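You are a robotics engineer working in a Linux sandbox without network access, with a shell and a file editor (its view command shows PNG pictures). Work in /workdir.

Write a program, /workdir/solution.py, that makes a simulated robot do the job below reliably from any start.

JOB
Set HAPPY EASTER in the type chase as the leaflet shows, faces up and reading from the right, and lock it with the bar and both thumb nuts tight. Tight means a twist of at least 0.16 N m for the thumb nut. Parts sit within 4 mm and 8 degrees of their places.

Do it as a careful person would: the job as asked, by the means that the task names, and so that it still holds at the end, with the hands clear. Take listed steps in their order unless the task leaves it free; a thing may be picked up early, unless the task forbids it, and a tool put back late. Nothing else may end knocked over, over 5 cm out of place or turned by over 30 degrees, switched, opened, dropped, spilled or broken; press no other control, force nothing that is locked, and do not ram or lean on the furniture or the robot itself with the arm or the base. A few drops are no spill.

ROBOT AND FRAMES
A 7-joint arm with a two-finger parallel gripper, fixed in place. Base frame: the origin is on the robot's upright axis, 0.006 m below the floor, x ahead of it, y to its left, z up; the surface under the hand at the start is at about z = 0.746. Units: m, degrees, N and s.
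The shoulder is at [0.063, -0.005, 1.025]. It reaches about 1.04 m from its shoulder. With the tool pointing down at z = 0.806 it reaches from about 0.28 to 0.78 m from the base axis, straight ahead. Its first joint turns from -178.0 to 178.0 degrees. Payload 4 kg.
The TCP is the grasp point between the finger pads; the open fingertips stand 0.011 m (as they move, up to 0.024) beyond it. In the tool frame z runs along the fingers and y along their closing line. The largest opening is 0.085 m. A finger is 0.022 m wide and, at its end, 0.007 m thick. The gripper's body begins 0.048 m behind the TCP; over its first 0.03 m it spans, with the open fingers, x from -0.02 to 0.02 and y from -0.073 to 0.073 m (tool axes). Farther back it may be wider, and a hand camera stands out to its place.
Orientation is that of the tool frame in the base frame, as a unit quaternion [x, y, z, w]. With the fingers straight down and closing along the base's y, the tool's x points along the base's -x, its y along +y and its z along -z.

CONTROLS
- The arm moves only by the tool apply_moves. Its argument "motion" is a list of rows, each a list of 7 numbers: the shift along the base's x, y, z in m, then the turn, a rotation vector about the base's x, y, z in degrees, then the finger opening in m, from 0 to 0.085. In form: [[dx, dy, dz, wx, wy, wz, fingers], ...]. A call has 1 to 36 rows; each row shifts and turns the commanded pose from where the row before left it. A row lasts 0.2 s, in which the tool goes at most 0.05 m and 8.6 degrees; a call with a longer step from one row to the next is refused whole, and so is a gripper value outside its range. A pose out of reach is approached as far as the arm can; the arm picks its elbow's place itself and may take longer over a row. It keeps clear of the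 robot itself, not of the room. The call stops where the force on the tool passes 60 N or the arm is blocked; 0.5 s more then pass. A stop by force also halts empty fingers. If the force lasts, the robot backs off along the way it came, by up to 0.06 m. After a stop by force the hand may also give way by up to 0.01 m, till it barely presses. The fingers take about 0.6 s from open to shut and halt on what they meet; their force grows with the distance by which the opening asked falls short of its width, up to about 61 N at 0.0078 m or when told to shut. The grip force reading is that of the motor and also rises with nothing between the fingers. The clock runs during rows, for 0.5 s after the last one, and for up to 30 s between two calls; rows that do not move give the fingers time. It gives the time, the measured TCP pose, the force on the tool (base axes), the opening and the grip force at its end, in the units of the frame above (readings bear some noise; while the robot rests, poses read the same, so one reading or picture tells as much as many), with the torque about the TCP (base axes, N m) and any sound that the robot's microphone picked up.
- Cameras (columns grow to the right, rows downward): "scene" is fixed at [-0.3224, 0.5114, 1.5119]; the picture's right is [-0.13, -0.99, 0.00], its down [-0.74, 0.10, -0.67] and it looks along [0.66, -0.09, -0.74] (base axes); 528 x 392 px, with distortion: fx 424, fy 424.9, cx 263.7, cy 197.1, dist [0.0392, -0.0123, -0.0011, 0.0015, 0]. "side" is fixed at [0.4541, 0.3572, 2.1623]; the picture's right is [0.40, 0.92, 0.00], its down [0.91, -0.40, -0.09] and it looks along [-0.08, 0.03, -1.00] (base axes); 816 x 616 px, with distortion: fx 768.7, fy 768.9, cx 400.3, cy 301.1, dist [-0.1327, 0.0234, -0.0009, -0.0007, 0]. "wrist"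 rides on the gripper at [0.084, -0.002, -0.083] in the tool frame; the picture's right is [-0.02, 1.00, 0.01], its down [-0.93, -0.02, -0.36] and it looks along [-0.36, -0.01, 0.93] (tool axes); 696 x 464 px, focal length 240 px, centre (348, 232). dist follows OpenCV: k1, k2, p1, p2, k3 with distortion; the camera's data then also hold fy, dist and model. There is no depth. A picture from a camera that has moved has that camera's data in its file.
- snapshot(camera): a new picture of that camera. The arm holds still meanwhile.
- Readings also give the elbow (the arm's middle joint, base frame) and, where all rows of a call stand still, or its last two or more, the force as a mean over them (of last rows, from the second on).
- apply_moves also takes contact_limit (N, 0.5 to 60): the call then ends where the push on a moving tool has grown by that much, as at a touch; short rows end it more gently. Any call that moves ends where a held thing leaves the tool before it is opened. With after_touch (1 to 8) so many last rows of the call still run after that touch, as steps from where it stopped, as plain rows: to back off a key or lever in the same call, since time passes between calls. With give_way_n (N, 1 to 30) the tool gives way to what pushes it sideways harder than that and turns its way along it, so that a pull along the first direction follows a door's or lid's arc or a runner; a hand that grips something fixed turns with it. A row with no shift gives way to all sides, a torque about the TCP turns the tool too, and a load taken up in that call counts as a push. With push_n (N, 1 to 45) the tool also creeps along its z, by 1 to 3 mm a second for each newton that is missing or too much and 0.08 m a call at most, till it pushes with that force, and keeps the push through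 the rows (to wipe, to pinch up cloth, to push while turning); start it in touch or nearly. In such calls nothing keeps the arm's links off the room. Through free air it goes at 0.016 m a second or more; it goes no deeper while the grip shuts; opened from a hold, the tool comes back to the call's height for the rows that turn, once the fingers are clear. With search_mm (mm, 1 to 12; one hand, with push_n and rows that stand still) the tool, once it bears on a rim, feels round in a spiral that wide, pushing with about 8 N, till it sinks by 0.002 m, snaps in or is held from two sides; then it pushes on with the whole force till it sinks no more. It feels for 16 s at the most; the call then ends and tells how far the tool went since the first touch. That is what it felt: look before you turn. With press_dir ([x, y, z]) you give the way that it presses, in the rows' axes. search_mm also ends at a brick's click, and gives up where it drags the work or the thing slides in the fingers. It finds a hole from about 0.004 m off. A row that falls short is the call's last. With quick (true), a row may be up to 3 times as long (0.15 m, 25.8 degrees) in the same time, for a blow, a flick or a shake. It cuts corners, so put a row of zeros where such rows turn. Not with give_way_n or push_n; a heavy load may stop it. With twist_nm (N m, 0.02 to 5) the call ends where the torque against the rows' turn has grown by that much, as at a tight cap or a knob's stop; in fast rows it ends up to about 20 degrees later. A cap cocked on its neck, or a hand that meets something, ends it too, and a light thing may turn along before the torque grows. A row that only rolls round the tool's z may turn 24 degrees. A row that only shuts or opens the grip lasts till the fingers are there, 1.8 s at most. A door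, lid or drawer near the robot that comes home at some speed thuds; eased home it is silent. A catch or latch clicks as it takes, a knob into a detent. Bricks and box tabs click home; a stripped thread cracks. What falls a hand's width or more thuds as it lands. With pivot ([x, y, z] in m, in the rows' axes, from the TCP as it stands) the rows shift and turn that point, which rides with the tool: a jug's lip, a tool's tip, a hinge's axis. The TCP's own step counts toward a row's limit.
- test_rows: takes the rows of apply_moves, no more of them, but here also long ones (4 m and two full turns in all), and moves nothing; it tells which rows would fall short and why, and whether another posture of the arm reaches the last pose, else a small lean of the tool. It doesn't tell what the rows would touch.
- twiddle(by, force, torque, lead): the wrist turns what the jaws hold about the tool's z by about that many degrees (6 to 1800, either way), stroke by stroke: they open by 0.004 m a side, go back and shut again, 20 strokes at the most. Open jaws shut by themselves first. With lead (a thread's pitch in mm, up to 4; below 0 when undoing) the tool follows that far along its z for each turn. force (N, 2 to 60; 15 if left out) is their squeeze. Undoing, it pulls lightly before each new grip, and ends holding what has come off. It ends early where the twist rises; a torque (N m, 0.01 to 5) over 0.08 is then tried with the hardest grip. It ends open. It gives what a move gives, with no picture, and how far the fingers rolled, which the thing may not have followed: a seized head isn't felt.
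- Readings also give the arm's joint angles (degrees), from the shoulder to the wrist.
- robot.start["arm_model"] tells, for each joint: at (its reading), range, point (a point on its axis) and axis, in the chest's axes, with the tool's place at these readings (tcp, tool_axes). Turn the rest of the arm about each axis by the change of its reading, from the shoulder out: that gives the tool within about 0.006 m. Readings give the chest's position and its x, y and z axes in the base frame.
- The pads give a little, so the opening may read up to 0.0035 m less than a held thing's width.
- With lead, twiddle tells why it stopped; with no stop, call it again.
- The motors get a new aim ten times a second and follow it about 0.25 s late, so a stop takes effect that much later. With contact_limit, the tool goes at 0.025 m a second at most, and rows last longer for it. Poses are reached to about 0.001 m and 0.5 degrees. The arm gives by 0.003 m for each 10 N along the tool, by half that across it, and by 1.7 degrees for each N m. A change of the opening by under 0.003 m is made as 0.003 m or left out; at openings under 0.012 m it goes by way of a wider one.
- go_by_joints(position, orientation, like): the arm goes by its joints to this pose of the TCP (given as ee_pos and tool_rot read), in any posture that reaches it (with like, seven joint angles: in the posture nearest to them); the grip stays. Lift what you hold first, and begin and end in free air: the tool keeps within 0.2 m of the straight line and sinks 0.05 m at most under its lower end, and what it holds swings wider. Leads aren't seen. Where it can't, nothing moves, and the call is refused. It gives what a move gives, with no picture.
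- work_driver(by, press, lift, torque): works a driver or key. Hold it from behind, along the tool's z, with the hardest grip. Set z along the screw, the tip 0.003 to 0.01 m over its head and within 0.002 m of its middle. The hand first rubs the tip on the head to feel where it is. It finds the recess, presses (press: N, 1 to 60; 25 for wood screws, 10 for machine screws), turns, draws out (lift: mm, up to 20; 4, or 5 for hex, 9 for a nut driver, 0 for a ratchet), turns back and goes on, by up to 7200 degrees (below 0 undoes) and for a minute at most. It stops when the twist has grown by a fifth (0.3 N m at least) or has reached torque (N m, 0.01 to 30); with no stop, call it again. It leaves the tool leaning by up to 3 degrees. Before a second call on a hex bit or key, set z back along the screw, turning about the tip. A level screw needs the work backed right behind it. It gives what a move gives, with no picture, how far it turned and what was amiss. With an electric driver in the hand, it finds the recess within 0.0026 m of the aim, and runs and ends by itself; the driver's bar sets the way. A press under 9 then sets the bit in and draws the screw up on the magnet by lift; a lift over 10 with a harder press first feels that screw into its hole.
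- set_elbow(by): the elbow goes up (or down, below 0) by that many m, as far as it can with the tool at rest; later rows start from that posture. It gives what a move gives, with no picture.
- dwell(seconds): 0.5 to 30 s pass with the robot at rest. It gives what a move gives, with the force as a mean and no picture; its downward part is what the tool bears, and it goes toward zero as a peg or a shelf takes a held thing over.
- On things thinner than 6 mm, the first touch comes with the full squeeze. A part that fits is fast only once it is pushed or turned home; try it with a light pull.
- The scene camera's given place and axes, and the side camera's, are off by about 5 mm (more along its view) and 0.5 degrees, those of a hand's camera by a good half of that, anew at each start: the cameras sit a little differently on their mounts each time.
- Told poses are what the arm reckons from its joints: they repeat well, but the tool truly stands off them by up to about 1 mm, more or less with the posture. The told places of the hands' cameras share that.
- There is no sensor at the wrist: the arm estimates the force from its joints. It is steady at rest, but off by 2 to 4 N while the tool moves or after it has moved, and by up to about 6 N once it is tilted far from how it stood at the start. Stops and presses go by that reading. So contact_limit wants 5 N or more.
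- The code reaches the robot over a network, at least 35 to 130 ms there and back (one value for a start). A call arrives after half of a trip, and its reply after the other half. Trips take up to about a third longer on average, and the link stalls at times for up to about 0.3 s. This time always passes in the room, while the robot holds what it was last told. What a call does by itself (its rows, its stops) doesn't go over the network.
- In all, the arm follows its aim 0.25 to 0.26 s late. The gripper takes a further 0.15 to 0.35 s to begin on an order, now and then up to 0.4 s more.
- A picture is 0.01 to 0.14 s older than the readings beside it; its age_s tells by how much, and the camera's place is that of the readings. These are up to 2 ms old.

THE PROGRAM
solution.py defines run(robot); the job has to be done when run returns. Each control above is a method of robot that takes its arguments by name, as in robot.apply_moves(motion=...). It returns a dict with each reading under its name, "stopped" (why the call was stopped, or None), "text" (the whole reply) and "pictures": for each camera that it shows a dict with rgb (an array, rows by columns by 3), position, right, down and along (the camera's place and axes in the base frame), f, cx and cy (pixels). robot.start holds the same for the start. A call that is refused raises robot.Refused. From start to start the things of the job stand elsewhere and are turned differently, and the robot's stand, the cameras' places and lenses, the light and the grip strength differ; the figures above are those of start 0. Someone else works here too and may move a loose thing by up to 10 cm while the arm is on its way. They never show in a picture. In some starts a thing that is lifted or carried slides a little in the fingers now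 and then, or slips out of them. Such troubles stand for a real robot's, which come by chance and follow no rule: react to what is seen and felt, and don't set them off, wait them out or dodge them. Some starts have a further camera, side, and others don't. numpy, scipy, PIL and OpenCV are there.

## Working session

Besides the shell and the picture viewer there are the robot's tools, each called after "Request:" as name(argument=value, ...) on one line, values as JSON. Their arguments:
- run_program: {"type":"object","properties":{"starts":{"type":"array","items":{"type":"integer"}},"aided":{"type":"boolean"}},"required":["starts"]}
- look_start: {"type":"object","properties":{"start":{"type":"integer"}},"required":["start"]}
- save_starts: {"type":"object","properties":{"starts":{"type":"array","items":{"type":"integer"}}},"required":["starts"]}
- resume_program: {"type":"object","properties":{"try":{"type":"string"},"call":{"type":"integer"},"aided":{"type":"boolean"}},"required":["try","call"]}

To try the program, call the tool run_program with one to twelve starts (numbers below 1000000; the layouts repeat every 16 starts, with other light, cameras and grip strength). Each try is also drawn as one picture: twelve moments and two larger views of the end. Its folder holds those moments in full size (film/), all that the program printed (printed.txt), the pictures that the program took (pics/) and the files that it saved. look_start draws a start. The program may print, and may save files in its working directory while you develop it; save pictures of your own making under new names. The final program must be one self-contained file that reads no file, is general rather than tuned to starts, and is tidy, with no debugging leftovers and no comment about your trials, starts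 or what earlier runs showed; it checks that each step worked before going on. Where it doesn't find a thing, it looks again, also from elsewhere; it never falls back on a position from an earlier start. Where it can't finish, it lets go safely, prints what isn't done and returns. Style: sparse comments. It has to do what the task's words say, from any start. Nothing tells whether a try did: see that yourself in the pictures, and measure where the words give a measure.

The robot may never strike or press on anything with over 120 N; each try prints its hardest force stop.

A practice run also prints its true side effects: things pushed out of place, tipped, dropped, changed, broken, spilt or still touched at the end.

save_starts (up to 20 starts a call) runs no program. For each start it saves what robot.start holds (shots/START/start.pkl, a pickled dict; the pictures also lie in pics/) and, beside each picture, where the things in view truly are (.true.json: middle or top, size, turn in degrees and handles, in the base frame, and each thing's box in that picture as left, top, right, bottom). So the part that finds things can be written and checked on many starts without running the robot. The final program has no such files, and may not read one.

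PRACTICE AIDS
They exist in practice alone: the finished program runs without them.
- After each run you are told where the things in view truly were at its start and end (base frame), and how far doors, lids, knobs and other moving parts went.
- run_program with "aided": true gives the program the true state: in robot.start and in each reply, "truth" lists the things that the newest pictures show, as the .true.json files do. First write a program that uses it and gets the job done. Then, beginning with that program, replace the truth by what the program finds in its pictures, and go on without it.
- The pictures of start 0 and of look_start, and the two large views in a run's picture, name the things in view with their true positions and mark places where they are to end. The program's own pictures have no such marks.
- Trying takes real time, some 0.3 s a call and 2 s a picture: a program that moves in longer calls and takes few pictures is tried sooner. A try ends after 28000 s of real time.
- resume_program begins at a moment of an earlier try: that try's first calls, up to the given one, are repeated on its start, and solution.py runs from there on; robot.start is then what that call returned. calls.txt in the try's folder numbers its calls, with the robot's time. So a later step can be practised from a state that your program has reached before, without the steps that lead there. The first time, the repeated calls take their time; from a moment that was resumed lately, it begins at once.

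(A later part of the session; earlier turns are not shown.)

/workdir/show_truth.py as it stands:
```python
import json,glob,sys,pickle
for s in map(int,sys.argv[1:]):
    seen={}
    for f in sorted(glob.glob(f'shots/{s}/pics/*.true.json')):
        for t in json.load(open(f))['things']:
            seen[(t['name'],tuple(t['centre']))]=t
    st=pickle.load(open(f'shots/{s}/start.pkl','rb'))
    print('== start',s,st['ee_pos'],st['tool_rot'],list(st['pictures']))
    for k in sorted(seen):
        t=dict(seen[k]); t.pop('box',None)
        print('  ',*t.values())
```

View /workdir/v/side0.jpg

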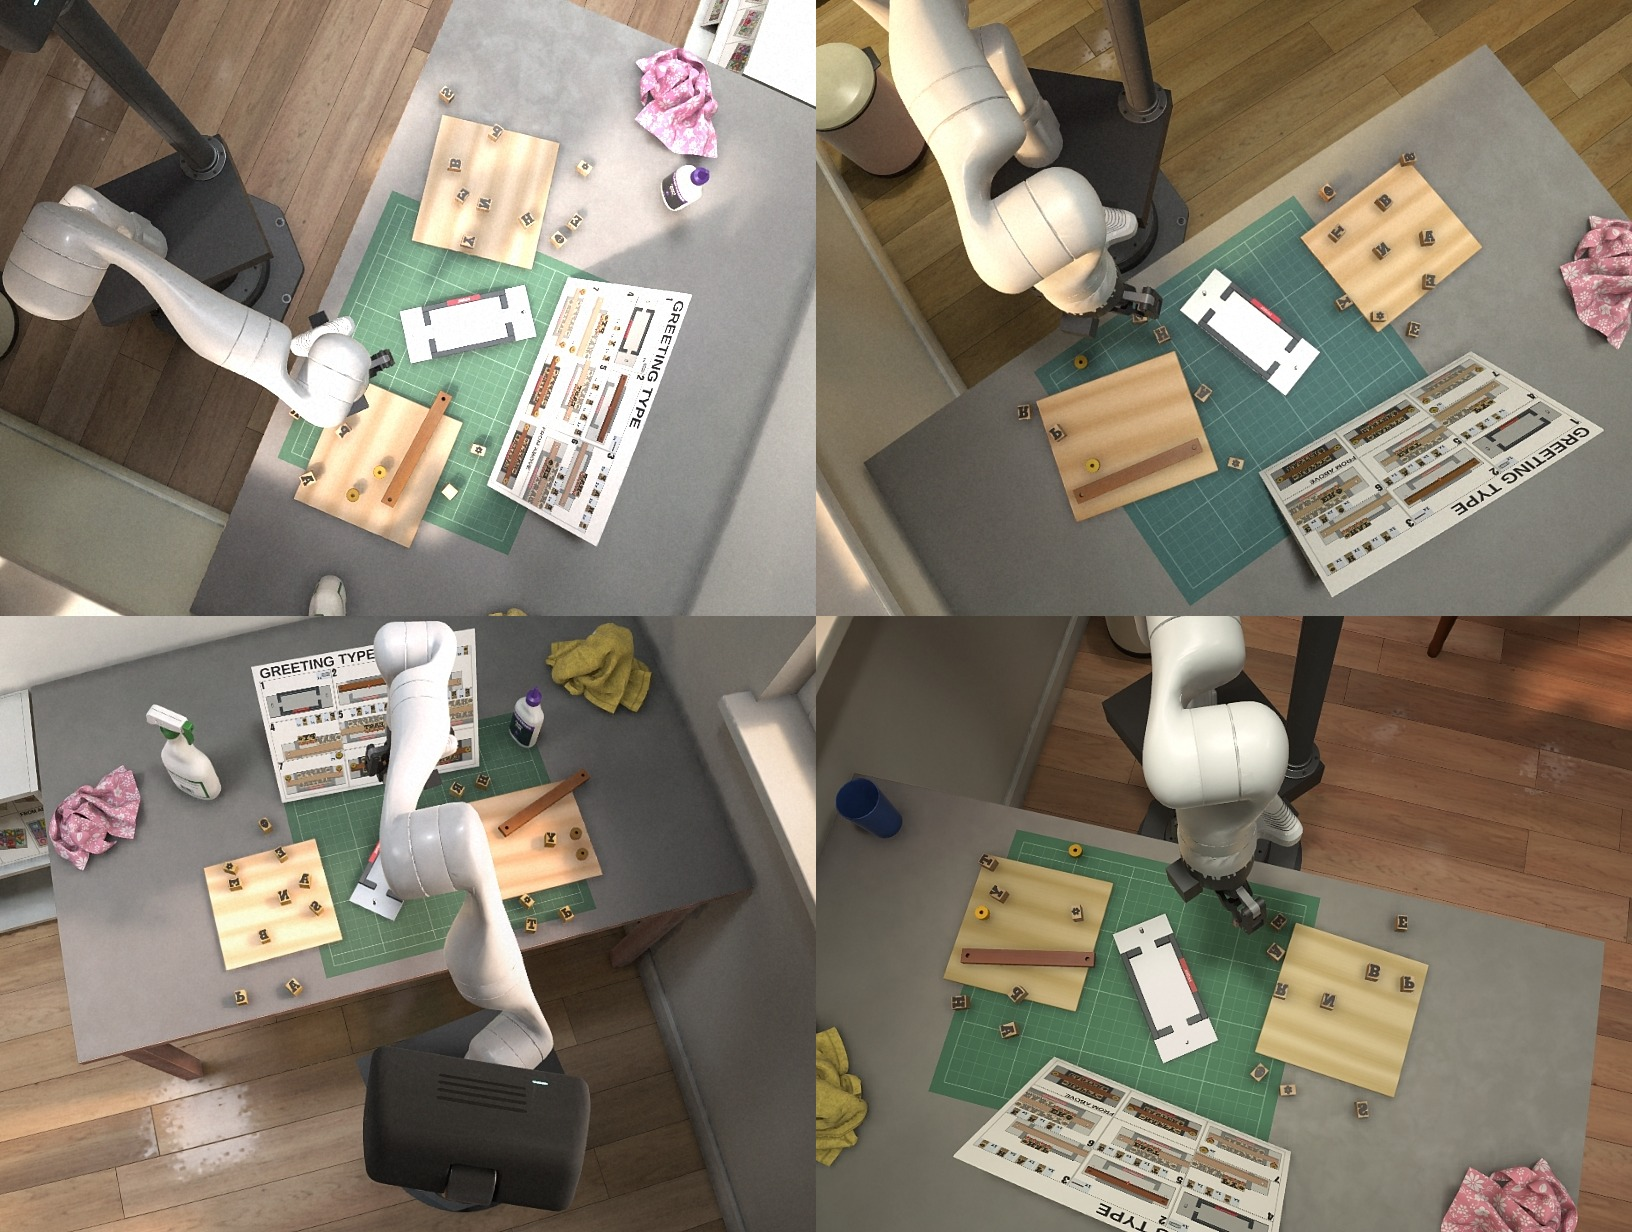

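View /workdir/v/side1.jpg

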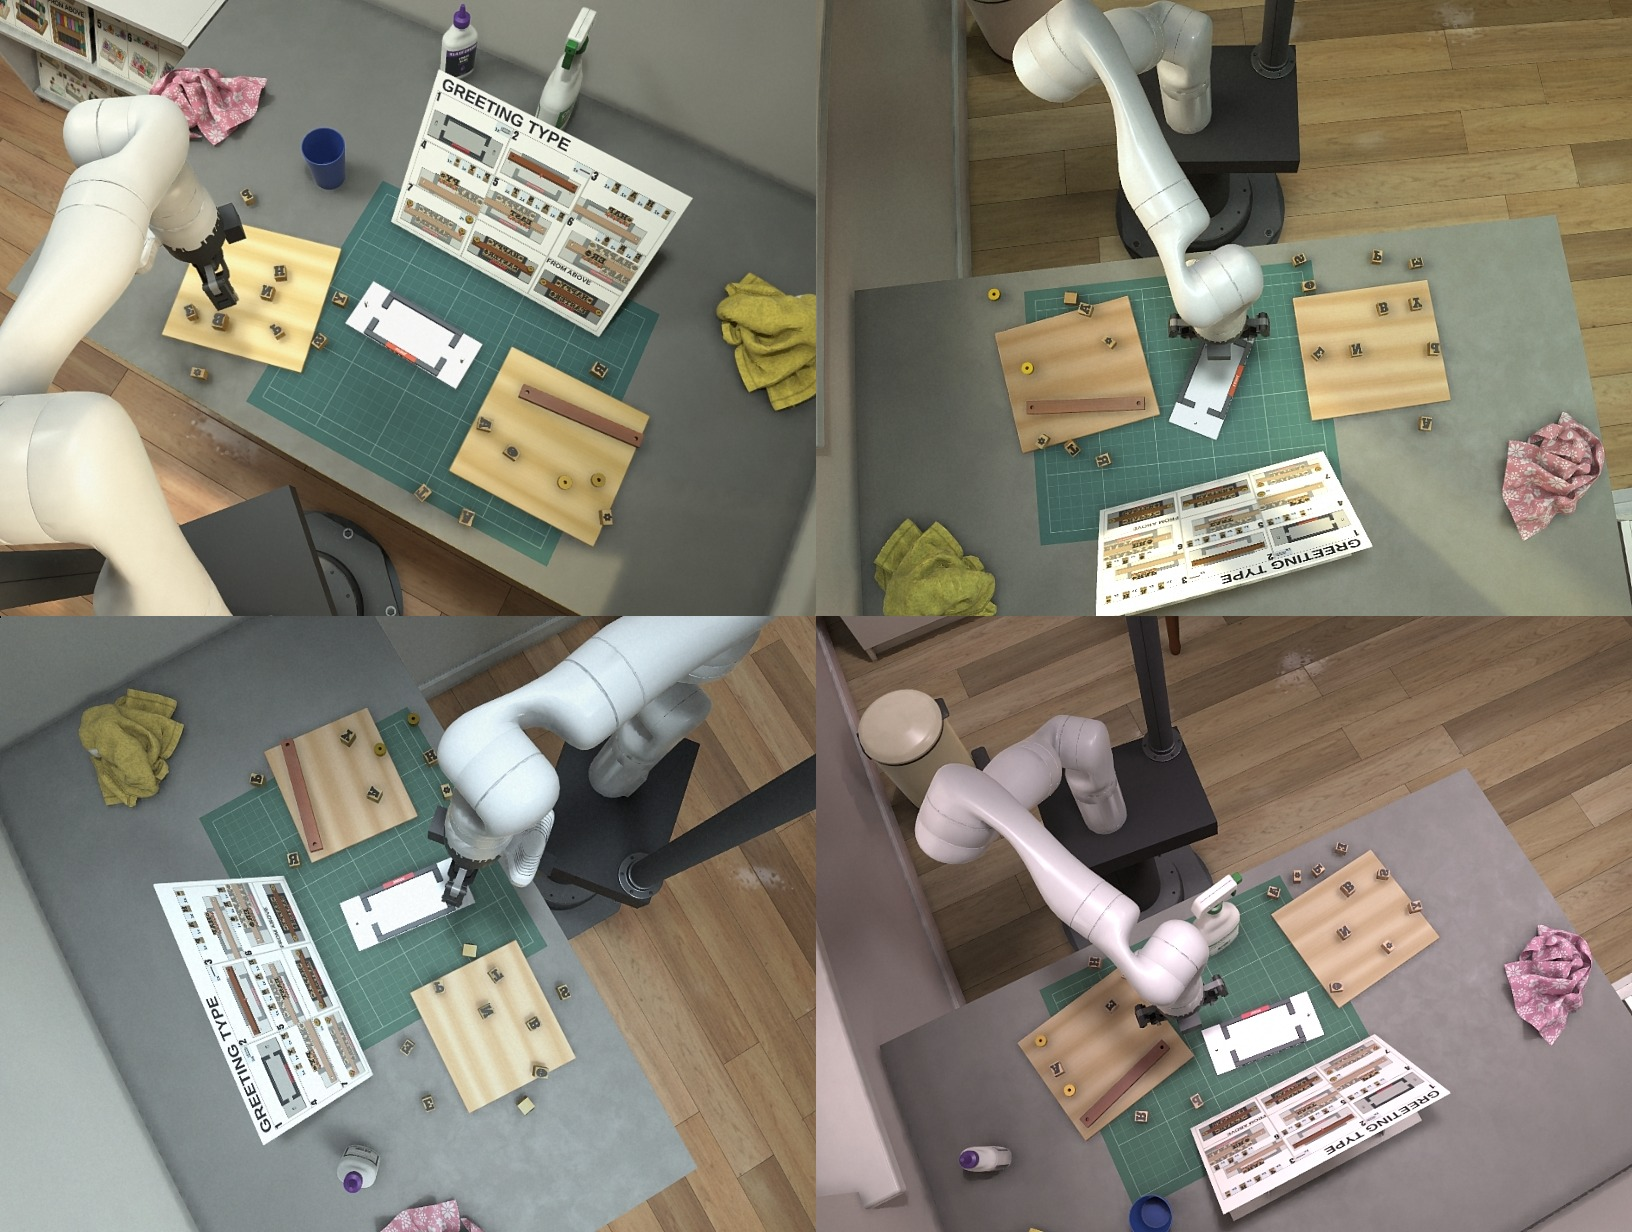

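View /workdir/v/side2.jpg

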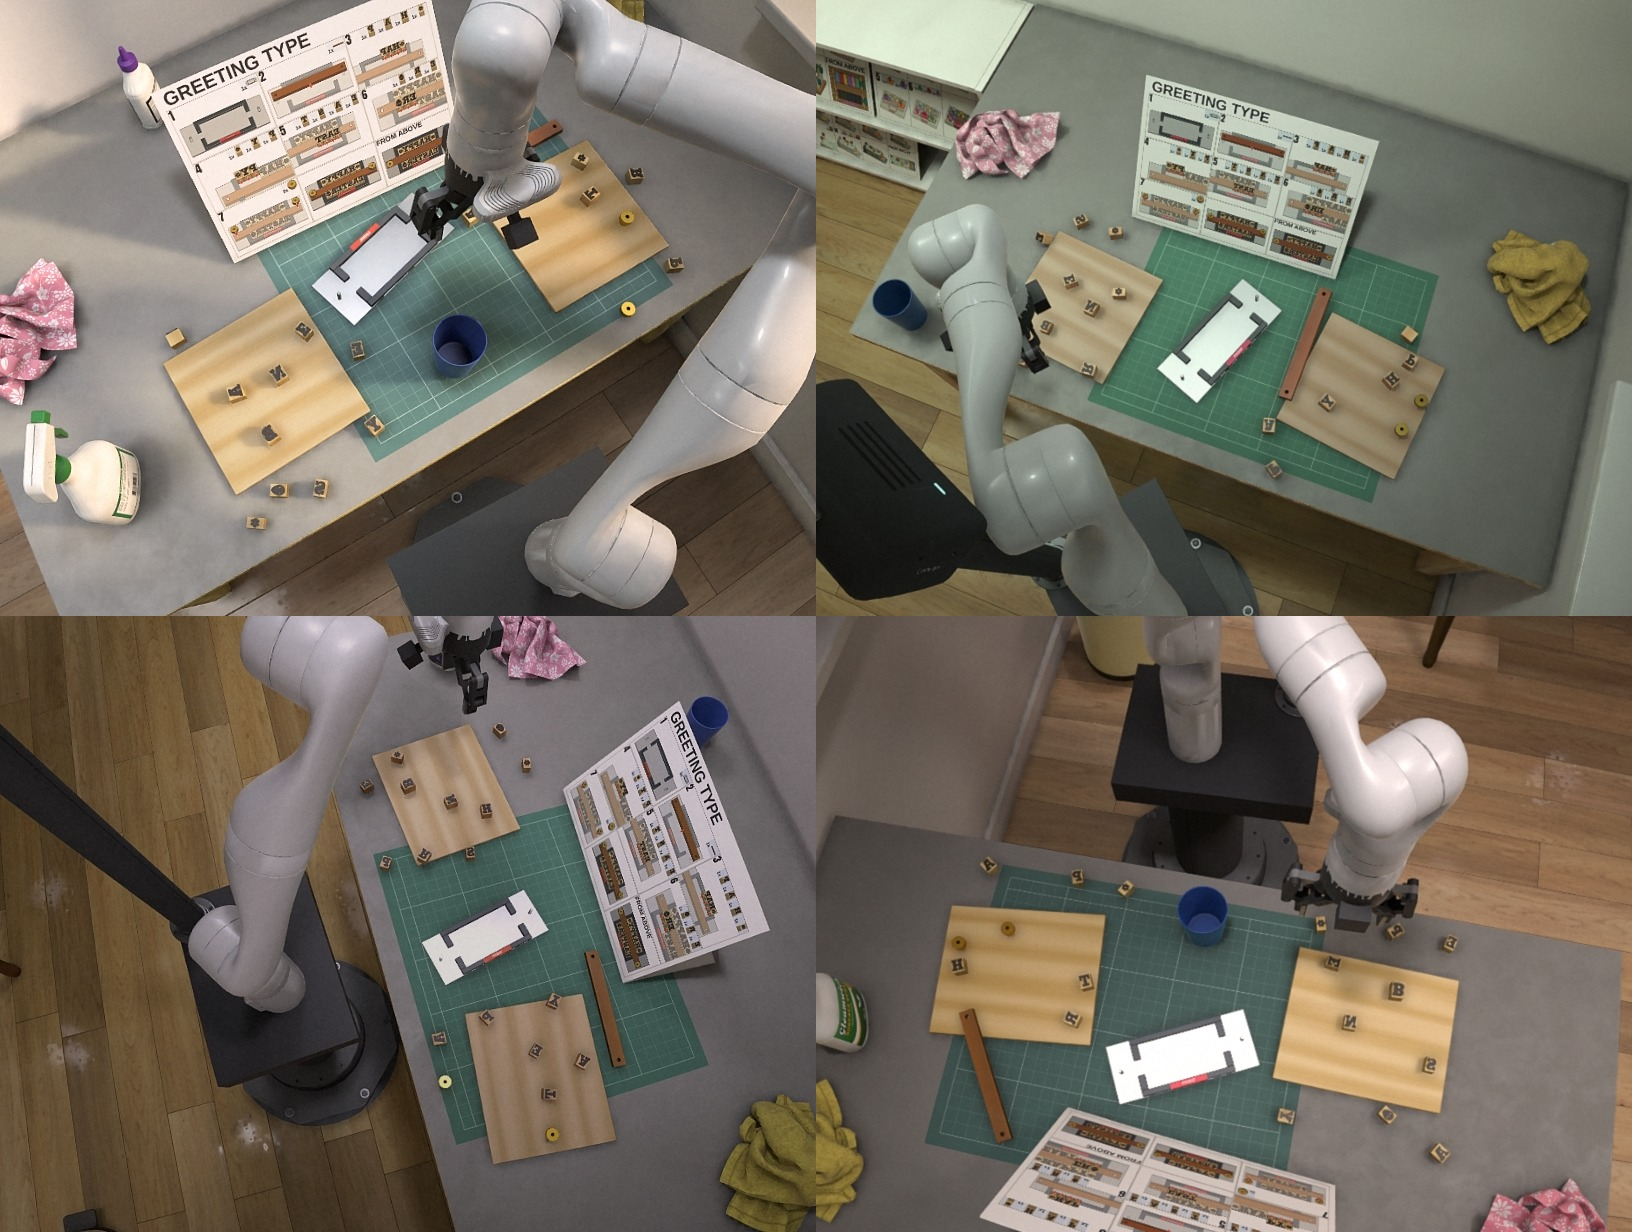

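View /workdir/v/side3.jpg

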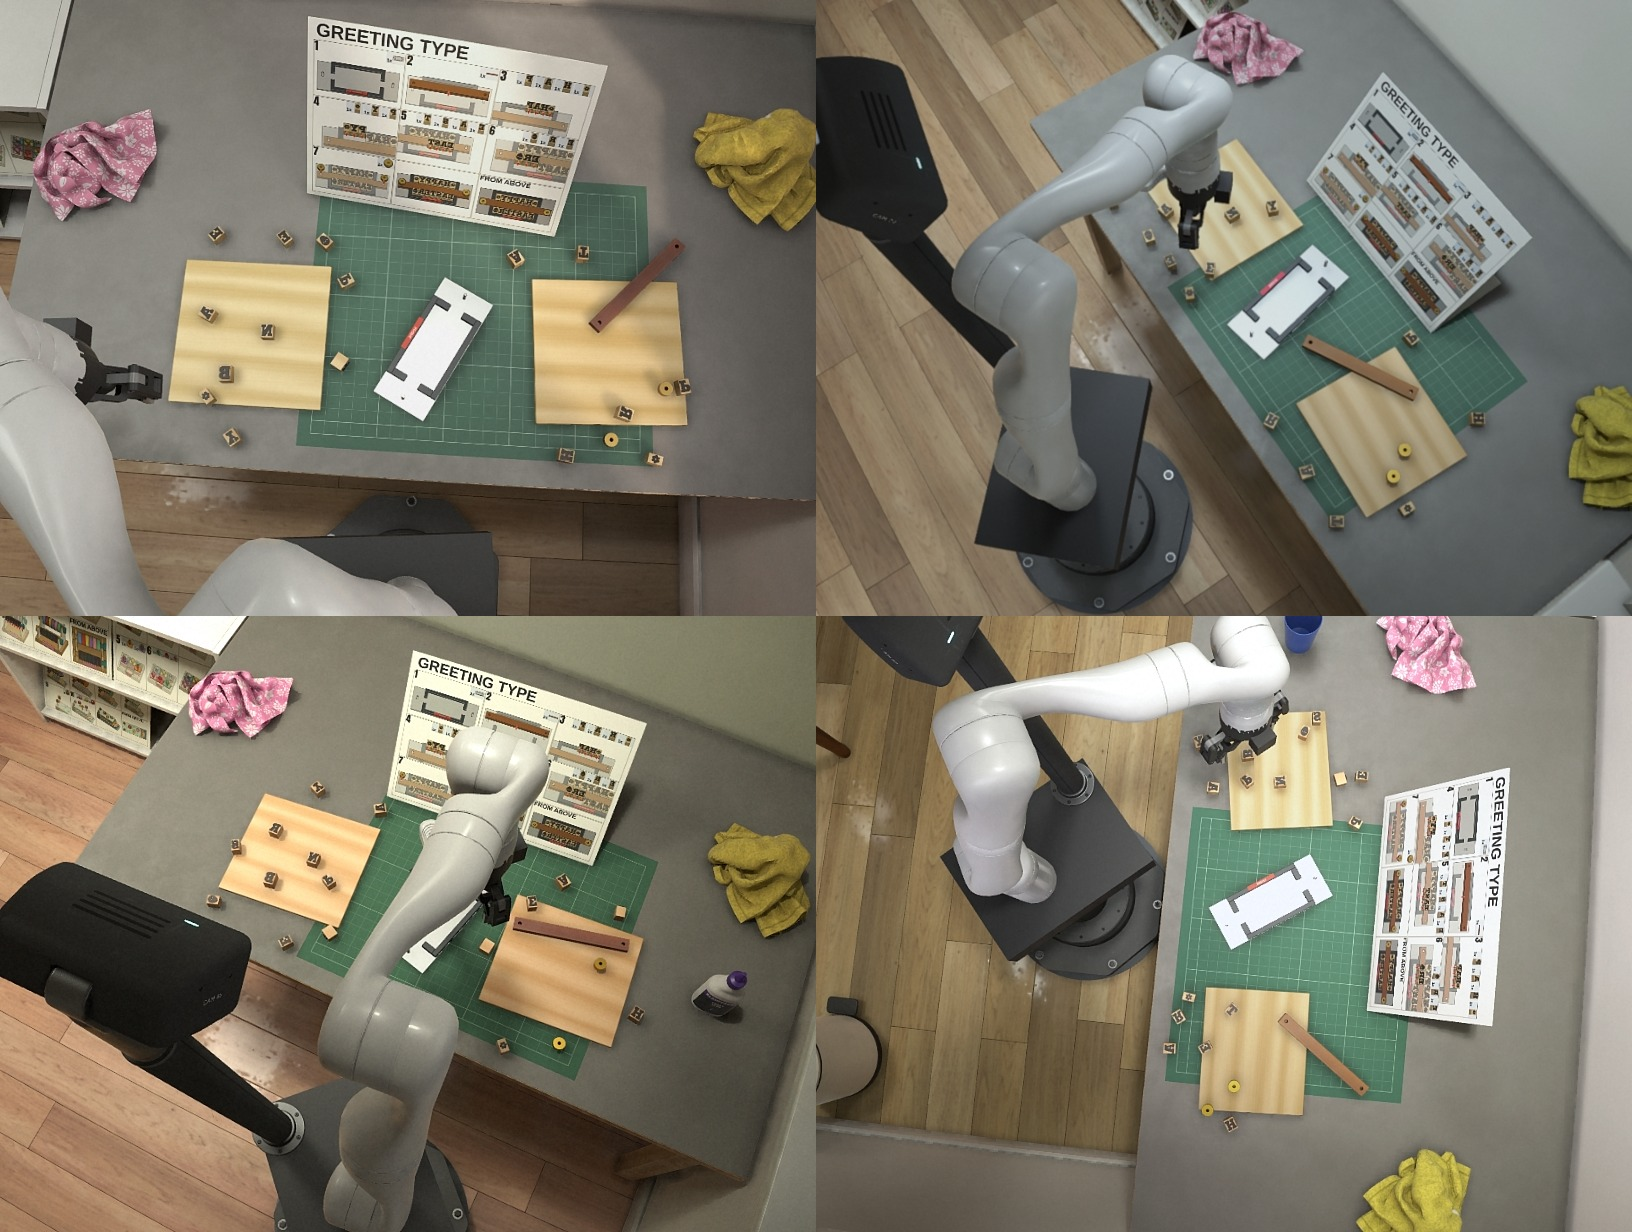

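```bash
cd /workdir; python3 show_truth.py $(seq 0 15) | grep -E "==|chase|bar| (90|180|[1-9][0-9]*) \[0\.7"
```

```text
== start 0 [0.4378, 0.2776, 0.985] [0.0, 1.0, 0.0, 0.0] ['scene', 'wrist', 'side']
   letter a block [0.7, 0.349, 0.758] [0.021, 0.025, 0.024] -66.0 90 [0.746, 0.771]
   lock bar [0.605, 0.324, 0.76] [0.228, 0.025, 0.012] 128.0 0 [0.754, 0.766]
   type chase [0.435, 0.503, 0.76] [0.238, 0.099, 0.028] -102.0 0 [0.746, 0.774]
== start 1 [0.3684, 0.2466, 1.0513] [0.0, 1.0, -0.001, 0.001] ['scene', 'wrist', 'side']
   lock bar [0.585, 0.301, 0.763] [0.218, 0.024, 0.012] 124.0 0 [0.757, 0.769]
   type chase [0.325, 0.437, 0.763] [0.228, 0.094, 0.026] -119.0 0 [0.75, 0.776]
== start 2 [0.5425, -0.0323, 1.0156] [0.002, 1.0, 0.0, 0.0] ['scene', 'wrist', 'side']
   lock bar [0.504, -0.317, 0.751] [0.223, 0.024, 0.012] -75.0 0 [0.745, 0.757]
   type chase [0.498, 0.004, 0.751] [0.233, 0.096, 0.027] 133.0 0 [0.737, 0.764]
== start 3 [0.2613, 0.3782, 1.0657] [0.0, 1.0, 0.0, 0.0] ['scene', 'wrist', 'side']
   lock bar [0.525, 0.207, 0.754] [0.219, 0.024, 0.012] 142.0 0 [0.748, 0.76]
   type chase [0.371, 0.375, 0.754] [0.229, 0.095, 0.027] -103.0 0 [0.74, 0.767]
== start 4 [0.1991, 0.4835, 0.9892] [0.0, 1.0, 0.0, 0.0] ['scene', 'wrist', 'side']
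   lock bar [0.632, 0.151, 0.745] [0.206, 0.022, 0.011] 135.0 0 [0.74, 0.751]
   type chase [0.434, 0.377, 0.745] [0.215, 0.089, 0.025] -52.0 0 [0.732, 0.757]
== start 5 [0.5406, 0.0584, 0.9809] [0.002, 1.0, 0.0, 0.0] ['scene', 'wrist', 'side']
   letter h block [0.431, -0.215, 0.745] [0.019, 0.023, 0.022] 158.0 90 [0.735, 0.755]
   letter t block [0.703, -0.204, 0.75] [0.018, 0.023, 0.022] -49.0 24 [0.735, 0.765]
   lock bar [0.628, -0.182, 0.749] [0.212, 0.023, 0.011] 92.0 0 [0.743, 0.755]
   type chase [0.571, 0.049, 0.748] [0.222, 0.092, 0.026] 159.0 0 [0.735, 0.761]
== start 6 [0.2648, 0.3371, 1.0657] [-0.001, 1.0, 0.0, 0.0] ['scene', 'wrist', 'side']
   daisy ornament block [0.203, 0.422, 0.756] [0.016, 0.024, 0.024] 104.0 90 [0.748, 0.764]
   letter a block [0.01, 0.649, 0.758] [0.021, 0.024, 0.024] 118.0 90 [0.748, 0.769]
   lock bar [0.604, 0.26, 0.762] [0.226, 0.024, 0.012] -53.0 0 [0.756, 0.768]
   type chase [0.342, 0.381, 0.762] [0.236, 0.098, 0.027] 44.0 0 [0.748, 0.775]
== start 7 [0.5534, 0.0096, 0.9697] [0.0, 1.0, 0.0, 0.0] ['scene', 'wrist', 'side']
   lock bar [0.604, -0.14, 0.744] [0.212, 0.023, 0.011] 113.0 0 [0.738, 0.75]
   type chase [0.608, 0.138, 0.743] [0.221, 0.092, 0.026] -91.0 0 [0.73, 0.756]
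== start 8 [0.4575, -0.0442, 1.0284] [0.0, 1.0, 0.0, 0.0] ['scene', 'wrist', 'side']
   letter p block [0.586, 0.357, 0.757] [0.018, 0.023, 0.023] -5.0 90 [0.748, 0.766]
   lock bar [0.642, -0.249, 0.754] [0.216, 0.023, 0.012] 95.0 0 [0.748, 0.76]
   type chase [0.567, 0.016, 0.762] [0.226, 0.094, 0.026] 110.0 0 [0.748, 0.775]
== start 9 [0.0973, 0.4413, 1.0334] [0.0, 1.0, 0.0, 0.0] ['scene', 'wrist', 'side']
   letter e block [0.185, 0.729, 0.758] [0.017, 0.025, 0.024] 39.0 40 [0.739, 0.776]
   letter t block [0.696, 0.218, 0.75] [0.02, 0.025, 0.024] -158.0 90 [0.74, 0.76]
   lock bar [0.52, 0.298, 0.751] [0.228, 0.025, 0.012] 39.0 11 [0.74, 0.763]
   type chase [0.386, 0.384, 0.754] [0.239, 0.099, 0.028] 19.0 0 [0.74, 0.768]
== start 10 [0.4958, 0.3059, 0.9954] [0.0, 1.0, 0.0, 0.0] ['scene', 'wrist', 'side']
   lock bar [0.584, -0.226, 0.738] [0.205, 0.022, 0.011] 80.0 0 [0.733, 0.744]
   type chase [0.434, -0.034, 0.745] [0.214, 0.089, 0.025] 9.0 0 [0.733, 0.758]
== start 11 [0.4468, 0.2479, 1.0382] [0.0, 1.0, 0.0, 0.0] ['scene', 'wrist', 'side']
   lock bar [0.677, -0.225, 0.749] [0.208, 0.022, 0.011] 29.0 3 [0.738, 0.76]
   type chase [0.604, 0.065, 0.751] [0.217, 0.09, 0.025] 114.0 0 [0.738, 0.764]
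== start 12 [0.3322, 0.3178, 1.0682] [0.0, 1.0, 0.0, -0.001] ['scene', 'wrist', 'side']
   letter s block [0.423, 0.089, 0.753] [0.015, 0.022, 0.022] -125.0 90 [0.746, 0.761]
   lock bar [0.532, -0.382, 0.759] [0.205, 0.022, 0.011] -49.0 0 [0.754, 0.765]
   type chase [0.443, -0.056, 0.758] [0.215, 0.089, 0.025] 147.0 0 [0.745, 0.77]
== start 13 [0.2331, 0.3962, 1.063] [0.0, 1.0, 0.0, 0.0] ['scene', 'wrist', 'side']
   lock bar [0.545, 0.293, 0.75] [0.228, 0.025, 0.012] 161.0 0 [0.743, 0.756]
   type chase [0.398, 0.409, 0.75] [0.238, 0.098, 0.028] -126.0 0 [0.736, 0.764]
== start 14 [0.3447, 0.3344, 1.0768] [-0.001, 1.0, 0.001, 0.0] ['scene', 'wrist', 'side']
   daisy ornament block [0.132, 0.473, 0.746] [0.015, 0.023, 0.022] -1.0 90 [0.738, 0.753]
   letter p block [0.646, 0.325, 0.75] [0.017, 0.023, 0.022] 145.0 90 [0.738, 0.761]
   letter t block [0.389, 0.35, 0.747] [0.018, 0.023, 0.022] 126.0 90 [0.738, 0.756]
   lock bar [0.542, 0.316, 0.752] [0.212, 0.023, 0.011] 148.0 0 [0.747, 0.758]
   type chase [0.338, 0.438, 0.751] [0.221, 0.091, 0.026] -150.0 0 [0.738, 0.764]
== start 15 [0.147, 0.4354, 1.0516] [0.0, 1.0, 0.0, 0.0] ['scene', 'wrist', 'side']
   daisy ornament block [0.241, 0.612, 0.74] [0.015, 0.023, 0.023] 69.0 90 [0.732, 0.747]
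   lock bar [0.661, 0.271, 0.744] [0.216, 0.023, 0.012] -167.0 4 [0.732, 0.756]
   type chase [0.361, 0.358, 0.746] [0.226, 0.094, 0.026] -97.0 0 [0.732, 0.759]
```

```bash
cd /workdir; cat > geo.py <<'E'
import numpy as np, cv2, pickle, json, glob
def K(p): return np.array([[p['f'],0,p['cx']],[0,p.get('fy',p['f']),p['cy']],[0,0,1.]])
def Rm(p): return np.array([p['right'],p['down'],p['along']],float)
def ray(p,uv):
    uv=np.array(uv,float).reshape(-1,1,2)
    n=cv2.undistortPoints(uv,K(p),np.array(p.get('dist',np.zeros(5)),float)).reshape(-1,2)
    return np.c_[n,np.ones(len(n))]@Rm(p)
def onz(p,uv,z):
    d=ray(p,uv); o=np.array(p['position'])
    return o+d*((z-o[2])/d[:,2])[:,None]
def proj(p,P):
    c=(np.array(P,float).reshape(-1,3)-p['position'])@Rm(p).T
    return cv2.projectPoints(c,np.zeros(3),np.zeros(3),K(p),np.array(p.get('dist',np.zeros(5)),float))[0].reshape(-1,2)
def tri(obs):
    A=np.zeros((3,3));b=np.zeros(3)
    for p,uv in obs:
        d=ray(p,uv)[0];d/=np.linalg.norm(d);M=np.eye(3)-np.outer(d,d);A+=M;b+=M@p['position']
    return np.linalg.solve(A,b)
def start(s): return pickle.load(open(f'/workdir/shots/{s}/start.pkl','rb'))
def truth(s):
    seen={}
    for f in sorted(glob.glob(f'/workdir/shots/{s}/pics/*.true.json')):
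        for t in json.load(open(f))['things']: seen[(t['name'],tuple(t['centre']))]=t
    return list(seen.values())
E
python3 -c "
from geo import *
s=start(0)['pictures']
print(onz(s['side'],[[570,278],[489,487],[380,471],[353,494]],0.746))
print(tri([(s['side'],[692,294]),(s['scene'],[66,66])]))
print(tri([(s['side'],[597,545]),(s['scene'],[208,6])]))
"
cat > solution.py <<'E'
import numpy as np, pickle, time
from scipy.spatial.transform import Rotation as Rot

def run(robot):
    st = robot.start
    print(st.get('truth'))
    cur = {'p': np.array(st['ee_pos']), 'R': Rot.from_quat(st['tool_rot']), 'w': 0.085}
    log = []
    def go(p, R, w=None):
        w = cur['w'] if w is None else w
        d = np.array(p) - cur['p']; rv = (R * cur['R'].inv()).as_rotvec(degrees=True)
        n = int(max(np.linalg.norm(d) / 0.04, np.linalg.norm(rv) / 8)) + 1
        t=time.time()
        r = robot.apply_moves(motion=[[*(d / n), *(rv / n), w]] * n)
        print('go', np.round(p, 4), r['ee_pos'], r['stopped'], list(r.get('pictures', {})), r['joint angles'], r['time_s'], r['force'],time.time()-t)
        cur.update(p=np.array(p), R=R, w=w)
        return r
    def down(yaw): return Rot.from_euler('z', yaw, degrees=True) * Rot.from_quat([0, 1, 0, 0])
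    def snap():
        r = robot.snapshot(camera='wrist'); log.append(r); return r
    r=go([0.42, 0.40, 1.0], down(20)); print(r['text']); print(r.keys())
    r=snap(); print(r['text']); print(r.keys())
    c = np.array([0.613, 0.638, 0.86])
    n = np.array([np.cos(np.radians(45)), np.sin(np.radians(45)), 0]); t = np.array([-n[1], n[0], 0])
    R = down(45) * Rot.from_euler('y', -25, degrees=True)
    for s, h in ((0, 0), (0.1, 0), (-0.1, 0), (-0.1, -0.06), (0, -0.06), (0.1, -0.06)):
        go(c - n * 0.075 + t * s + [0, 0, 0.02 + h] + n * h * 0.6, R); snap()
    go([0.435, 0.503, 0.92], down(0)); snap()
    go([0.435, 0.503, 0.85], down(-12)); snap()
    go([0.47, 0.495, 0.82], down(-12)); snap()
    go([0.47, 0.595, 0.80], down(-12)); snap()
    go([0.44, 0.40, 0.80], down(-12)); snap()
    go([0.44, 0.40, 0.80], down(-12), 0.03); snap()
    go([0.44, 0.40, 0.80], down(-12), 0.0); snap()
    go([0.44, 0.40, 0.86], down(-12), 0.085)
    go([0.61, 0.23, 0.86], down(0)); snap()
    go([0.62, 0.22, 0.80], down(0)); snap()
    go([0.54, 0.2, 0.80], down(0)); snap()
    go([0.70, 0.37, 0.81], down(0)); snap()
    go([0.42, 0.40, 1.0], down(20))
    pickle.dump(log, open('log.pkl', 'wb'))
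E
```

```text
[[0.42780468 0.71442098 0.746     ]
 [0.71847433 0.41889975 0.746     ]
 [0.61137294 0.24810114 0.746     ]
 [0.63022999 0.18609778 0.746     ]]
[0.5296083  0.81375996 1.02428637]
[0.8157095  0.5166149  1.00914452]
```

```bash
cd /workdir; sed -i 's/\[0.613, 0.638, 0.86\]/[0.623, 0.616, 0.88]/; s/-25, degrees/-40, degrees/; s/n \* h \* 0.6/n * h * 0.5/; s/-0.06)/-0.085)/g' solution.py; grep -n "0.085)" solution.py
```

```text
26:    for s, h in ((0, 0), (0.1, 0), (-0.1, 0), (-0.1, -0.085), (0, -0.085), (0.1, -0.085)):
35:    go([0.44, 0.40, 0.86], down(-12), 0.085)
```

Request:
run_program(starts=[0], aided=true)

```text
start 0: the program ran to its end; ended at 37 s after 38 calls; force stops 0; side effects: none; picture: runs/002_start0/film.png
truly, at the start (base frame, m): type chase middle [0.435, 0.503, 0.76], turned -102.0 degrees; daisy ornament block middle [0.255, 0.823, 0.758], turned -58.0 degrees; letter h block middle [0.304, 0.679, 0.766], turned 99.0 degrees; letter a block middle [0.575, 0.123, 0.766], turned 1.0 degrees; letter p block middle [0.522, 0.217, 0.766], turned 17.0 degrees; letter p block middle [0.129, 0.695, 0.766], turned 30.0 degrees; letter y block middle [0.297, 0.563, 0.766], turned -39.0 degrees; daisy ornament block middle [0.652, 0.426, 0.758], turned -43.0 degrees; letter e block middle [0.341, 0.763, 0.758], turned 29.0 degrees; letter a block middle [0.7, 0.349, 0.758], turned -66.0 degrees; letter s block middle [0.022, 0.643, 0.758], turned 115.0 degrees; letter t block middle [0.419, 0.186, 0.758], turned -70.0 degrees; letter e block middle [0.214, 0.589, 0.766], turned 31.0 degrees; letter r block middle [0.456, 0.153, 0.758], turned 32.0 degrees; egg ornament block middle [0.359, 0.72, 0.758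], turned 111.0 degrees; lock bar middle [0.605, 0.324, 0.76], turned 128.0 degrees
truly, at the end (base frame, m): type chase middle [0.435, 0.503, 0.76], turned -102.0 degrees; daisy ornament block middle [0.255, 0.823, 0.758], turned -58.0 degrees; letter h block middle [0.304, 0.679, 0.766], turned 99.0 degrees; letter a block middle [0.575, 0.123, 0.766], turned 1.0 degrees; letter p block middle [0.522, 0.217, 0.766], turned 17.0 degrees; letter p block middle [0.129, 0.695, 0.766], turned 30.0 degrees; letter y block middle [0.297, 0.563, 0.766], turned -39.0 degrees; daisy ornament block middle [0.652, 0.426, 0.758], turned -43.0 degrees; letter e block middle [0.341, 0.763, 0.758], turned 29.0 degrees; letter a block middle [0.7, 0.349, 0.758], turned -66.0 degrees; letter s block middle [0.022, 0.643, 0.758], turned 115.0 degrees; letter t block middle [0.419, 0.186, 0.758], turned -70.0 degrees; letter e block middle [0.214, 0.589, 0.766], turned 31.0 degrees; letter r block middle [0.456, 0.153, 0.758], turned 32.0 degrees; egg ornament block middle [0.359, 0.72, 0.758], turned 111.0 degrees; lock bar middle [0.605, 0.324, 0.76], turned 128.0 degrees
1469727
go [0.4993 0.6337 0.9   ] [0.4991, 0.6335, 0.9005] None [] [56.4, 48.0, -4.2, 74.7, 33.0, 21.1, 139.8] 5.6 [-0.7, -0.5, 1.6] 0.8452332019805908
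go [0.6407 0.4923 0.9   ] [0.6401, 0.4928, 0.9002] None [] [26.8, 48.7, -22.1, 77.5, 34.8, 18.5, 159.7] 8.3 [0.1, -0.2, 0.5] 1.136718511581421
go [0.6106 0.4622 0.815 ] [0.6102, 0.4621, 0.8157] None [] [33.6, 50.3, -7.1, 90.7, 36.7, -0.6, 152.1] 9.7 [0.5, 0.9, 2.4] 0.5653300285339355
go [0.5399 0.5329 0.815 ] [0.5394, 0.5335, 0.8157] None [] [52.0, 49.6, 4.9, 91.4, 30.4, -0.9, 144.2] 11.0 [0.7, -0.1, 0.4] 0.550290584564209
go [0.4692 0.6036 0.815 ] [0.4695, 0.6038, 0.8159] None [] [66.8, 51.4, 12.2, 87.8, 26.0, 3.3, 137.1] 13.1 [-0.3, -0.9, 0.3] 0.8114609718322754
go [0.435 0.503 0.92 ] [0.4345, 0.503, 0.9193] None [] [52.0, 49.5, -3.0, 53.3, 2.3, 77.1, 125.6] 16.2 [-0.3, 0.4, 0.6] 1.1579155921936035
go [0.435 0.503 0.85 ] [0.4342, 0.5032, 0.8503] None [] [52.7, 53.1, -1.1, 59.0, 0.9, 68.0, 114.3] 17.3 [1.1, -0.7, 1.1] 0.46129512786865234
go [0.47  0.495 0.82 ] [0.4692, 0.4949, 0.8192] None [] [49.7, 57.4, -1.5, 55.6, 1.2, 67.2, 117.2] 18.4 [0.5, 0.7, 0.8] 0.47655797004699707
go [0.47  0.595 0.8  ] [0.4689, 0.5957, 0.8002] None [] [55.3, 76.2, -1.1, 16.6, 1.1, 87.2, 112.3] 20.0 [0.4, 0.4, 0.6] 0.6567521095275879
go [0.44 0.4  0.8 ] [0.4386, 0.4, 0.7998] None [] [45.7, 47.1, -1.1, 82.8, 0.9, 49.7, 120.9] 22.1 [1.2, 0.7, 0.3] 0.9178645610809326
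go [0.44 0.4  0.8 ] [0.4387, 0.4001, 0.7993] None [] [45.8, 47.3, -1.0, 82.5, 1.0, 50.1, 120.8] 23.6 [1.1, 0.7, 0.1] 0.624859094619751
go [0.44 0.4  0.8 ] [0.4387, 0.4001, 0.7993] None [] [45.8, 47.3, -1.1, 82.5, 1.0, 50.1, 120.8] 24.9 [1.0, 0.8, 0.1] 0.6198747158050537
go [0.44 0.4  0.86] [0.4395, 0.4003, 0.8601] None [] [45.2, 42.4, -2.0, 79.6, 1.5, 57.7, 120.5] 26.1 [0.5, 1.0, 1.7] 0.5642640590667725
go [0.61 0.23 0.86] [0.6096, 0.2297, 0.8594] None [] [20.0, 48.3, -5.1, 67.6, 4.0, 64.4, 154.6] 28.1 [0.3, -0.2, 0.4] 0.890617847442627
go [0.62 0.22 0.8 ] [0.6193, 0.2204, 0.7994] None [] [18.7, 53.3, -5.4, 69.3, 5.0, 57.6, 155.0] 29.2 [0.9, 0.0, 1.3] 0.45206165313720703
go [0.54 0.2  0.8 ] [0.5393, 0.2, 0.7999] None [] [19.6, 44.2, -4.8, 89.9, 4.7, 45.9, 153.4] 30.6 [-0.1, 0.1, 1.3] 0.5282864570617676
go [0.7  0.37 0.81] [0.6931, 0.364, 0.8083] None [] [29.8, 82.3, -2.2, 1.2, 2.2, 96.4, 150.3] 33.5 [0.3, -0.2, 0.8] 1.1953952312469482
go [0.42 0.4  1.  ] [0.4131, 0.3931, 0.9992] None [] [43.1, 32.3, -8.8, 71.4, 5.0, 76.5, 148.5] 36.7 [0.2, 0.9, 0.1] 1.2600653171539307
```

```bash
cd /workdir; ls runs runs/002_start0 runs/002_start0/pics | head -80; head -c 6000 runs/002_start0/printed.txt | tail -c 2800; head -5 runs/002_start0/calls.txt; python3 -c "
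import cv2,numpy as np,pickle
L=pickle.load(open('runs/002_start0/log.pkl','rb'))
ims=[r['pictures']['wrist']['rgb'][:,:,::-1] for r in L]
print(len(ims))
def grid(ims,n,name):
    ims=list(ims)
    while len(ims)%n: ims.append(ims[0]*0)
    cv2.imwrite(name,np.vstack([np.hstack(ims[i:i+n]) for i in range(0,len(ims),n)]))
grid(ims[1:7],2,'v/a.png'); grid(ims[7:13],2,'v/b.png'); grid(ims[13:],2,'v/c.png')
"
```

```text
runs:
002_start0

runs/002_start0:
calls.txt
film
film.png
log.pkl
pics
printed.txt
solution.py

runs/002_start0/pics:
000_scene.json
000_scene.png
000_side.json
000_side.png
000_wrist.json
000_wrist.png
002_wrist.json
002_wrist.png
004_wrist.json
004_wrist.png
007_wrist.json
007_wrist.png
009_wrist.json
009_wrist.png
011_wrist.json
011_wrist.png
014_wrist.json
014_wrist.png
016_wrist.json
016_wrist.png
019_wrist.json
019_wrist.png
021_wrist.json
021_wrist.png
023_wrist.json
023_wrist.png
025_wrist.json
025_wrist.png
028_wrist.json
028_wrist.png
030_wrist.json
030_wrist.png
032_wrist.json
032_wrist.png
036_wrist.json
036_wrist.png
038_wrist.json
038_wrist.png
040_wrist.json
040_wrist.png
043_wrist.json
043_wrist.png
 "joints allow a turn about the tool's z of", 'chest position', 'chest axes', 'truth', 'pictures'])
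taken
dict_keys(['stopped', 'text', 'taken', 'truth', 'pictures'])
go [0.57  0.563 0.9  ] [0.5695, 0.5635, 0.8999] None [] [42.7, 46.9, -11.0, 78.2, 32.0, 17.7, 150.4] 3.5 [0.7, -0.4, 1.4] 0.9248437881469727
go [0.4993 0.6337 0.9   ] [0.4991, 0.6335, 0.9005] None [] [56.4, 48.0, -4.2, 74.7, 33.0, 21.1, 139.8] 5.6 [-0.7, -0.5, 1.6] 0.8452332019805908
go [0.6407 0.4923 0.9   ] [0.6401, 0.4928, 0.9002] None [] [26.8, 48.7, -22.1, 77.5, 34.8, 18.5, 159.7] 8.3 [0.1, -0.2, 0.5] 1.136718511581421
go [0.6106 0.4622 0.815 ] [0.6102, 0.4621, 0.8157] None [] [33.6, 50.3, -7.1, 90.7, 36.7, -0.6, 152.1] 9.7 [0.5, 0.9, 2.4] 0.5653300285339355
go [0.5399 0.5329 0.815 ] [0.5394, 0.5335, 0.8157] None [] [52.0, 49.6, 4.9, 91.4, 30.4, -0.9, 144.2] 11.0 [0.7, -0.1, 0.4] 0.550290584564209
go [0.4692 0.6036 0.815 ] [0.4695, 0.6038, 0.8159] None [] [66.8, 51.4, 12.2, 87.8, 26.0, 3.3, 137.1] 13.1 [-0.3, -0.9, 0.3] 0.8114609718322754
go [0.435 0.503 0.92 ] [0.4345, 0.503, 0.9193] None [] [52.0, 49.5, -3.0, 53.3, 2.3, 77.1, 125.6] 16.2 [-0.3, 0.4, 0.6] 1.1579155921936035
go [0.435 0.503 0.85 ] [0.4342, 0.5032, 0.8503] None [] [52.7, 53.1, -1.1, 59.0, 0.9, 68.0, 114.3] 17.3 [1.1, -0.7, 1.1] 0.46129512786865234
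go [0.47  0.495 0.82 ] [0.4692, 0.4949, 0.8192] None [] [49.7, 57.4, -1.5, 55.6, 1.2, 67.2, 117.2] 18.4 [0.5, 0.7, 0.8] 0.47655797004699707
go [0.47  0.595 0.8  ] [0.4689, 0.5957, 0.8002] None [] [55.3, 76.2, -1.1, 16.6, 1.1, 87.2, 112.3] 20.0 [0.4, 0.4, 0.6] 0.6567521095275879
go [0.44 0.4  0.8 ] [0.4386, 0.4, 0.7998] None [] [45.7, 47.1, -1.1, 82.8, 0.9, 49.7, 120.9] 22.1 [1.2, 0.7, 0.3] 0.9178645610809326
go [0.44 0.4  0.8 ] [0.4387, 0.4001, 0.7993] None [] [45.8, 47.3, -1.0, 82.5, 1.0, 50.1, 120.8] 23.6 [1.1, 0.7, 0.1] 0.624859094619751
go [0.44 0.4  0.8 ] [0.4387, 0.4001, 0.7993] None [] [45.8, 47.3, -1.1, 82.5, 1.0, 50.1, 120.8] 24.9 [1.0, 0.8, 0.1] 0.6198747158050537
go [0.44 0.4  0.86] [0.4395, 0.4003, 0.8601] None [] [45.2, 42.4, -2.0, 79.6, 1.5, 57.7, 120.5] 26.1 [0.5, 1.0, 1.7] 0.5642640590667725
go [0.61 0.23 0.86] [0.6096, 0.2297, 0.8594] None [] [20.0, 48.3, -5.1, 67.6, 4.0, 64.4, 154.6] 28.1 [0.3, -0.2, 0.4] 0.890617847442627
go [0.62 0.22 0.8 ] [0.6193, 0.2204, 0.7994] None [] [18.7, 53.3, -5.4, 69.3, 5.0, 57.6, 155.0] 29.2 [0.9, 0.0, 1.3] 0.45206165313720703
go [0.54 0.2  0.8 ] [0.5393, 0.2, 0.7999] None [] [19.6, 44.2, -4.8, 89.9, 4.7, 45.9, 153.4] 30.6 [-0.1, 0.1, 1.3] 0.5282864570617676
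go [0.7  0.37 0.81] [0.6931, 0.364, 0.8083] None [] [29.8, 82.3, -2.2, 1.2, 2.2, 96.4, 150.3] 33.5 [0.3, -0.2, 0.8] 1.1953952312469482
go [0.42 0.4  1.  ] [0.4131, 0.3931, 0.9992] None [] [43.1, 32.3, -8.8, 71.4, 5.0, 76.5, 148.5] 36.7 [0.2, 0.9, 0.1] 1.2600653171539307
1 1.4 s apply_moves
2 1.5 s snapshot
3 3.5 s apply_moves
4 3.6 s snapshot
5 5.6 s apply_moves
18
```

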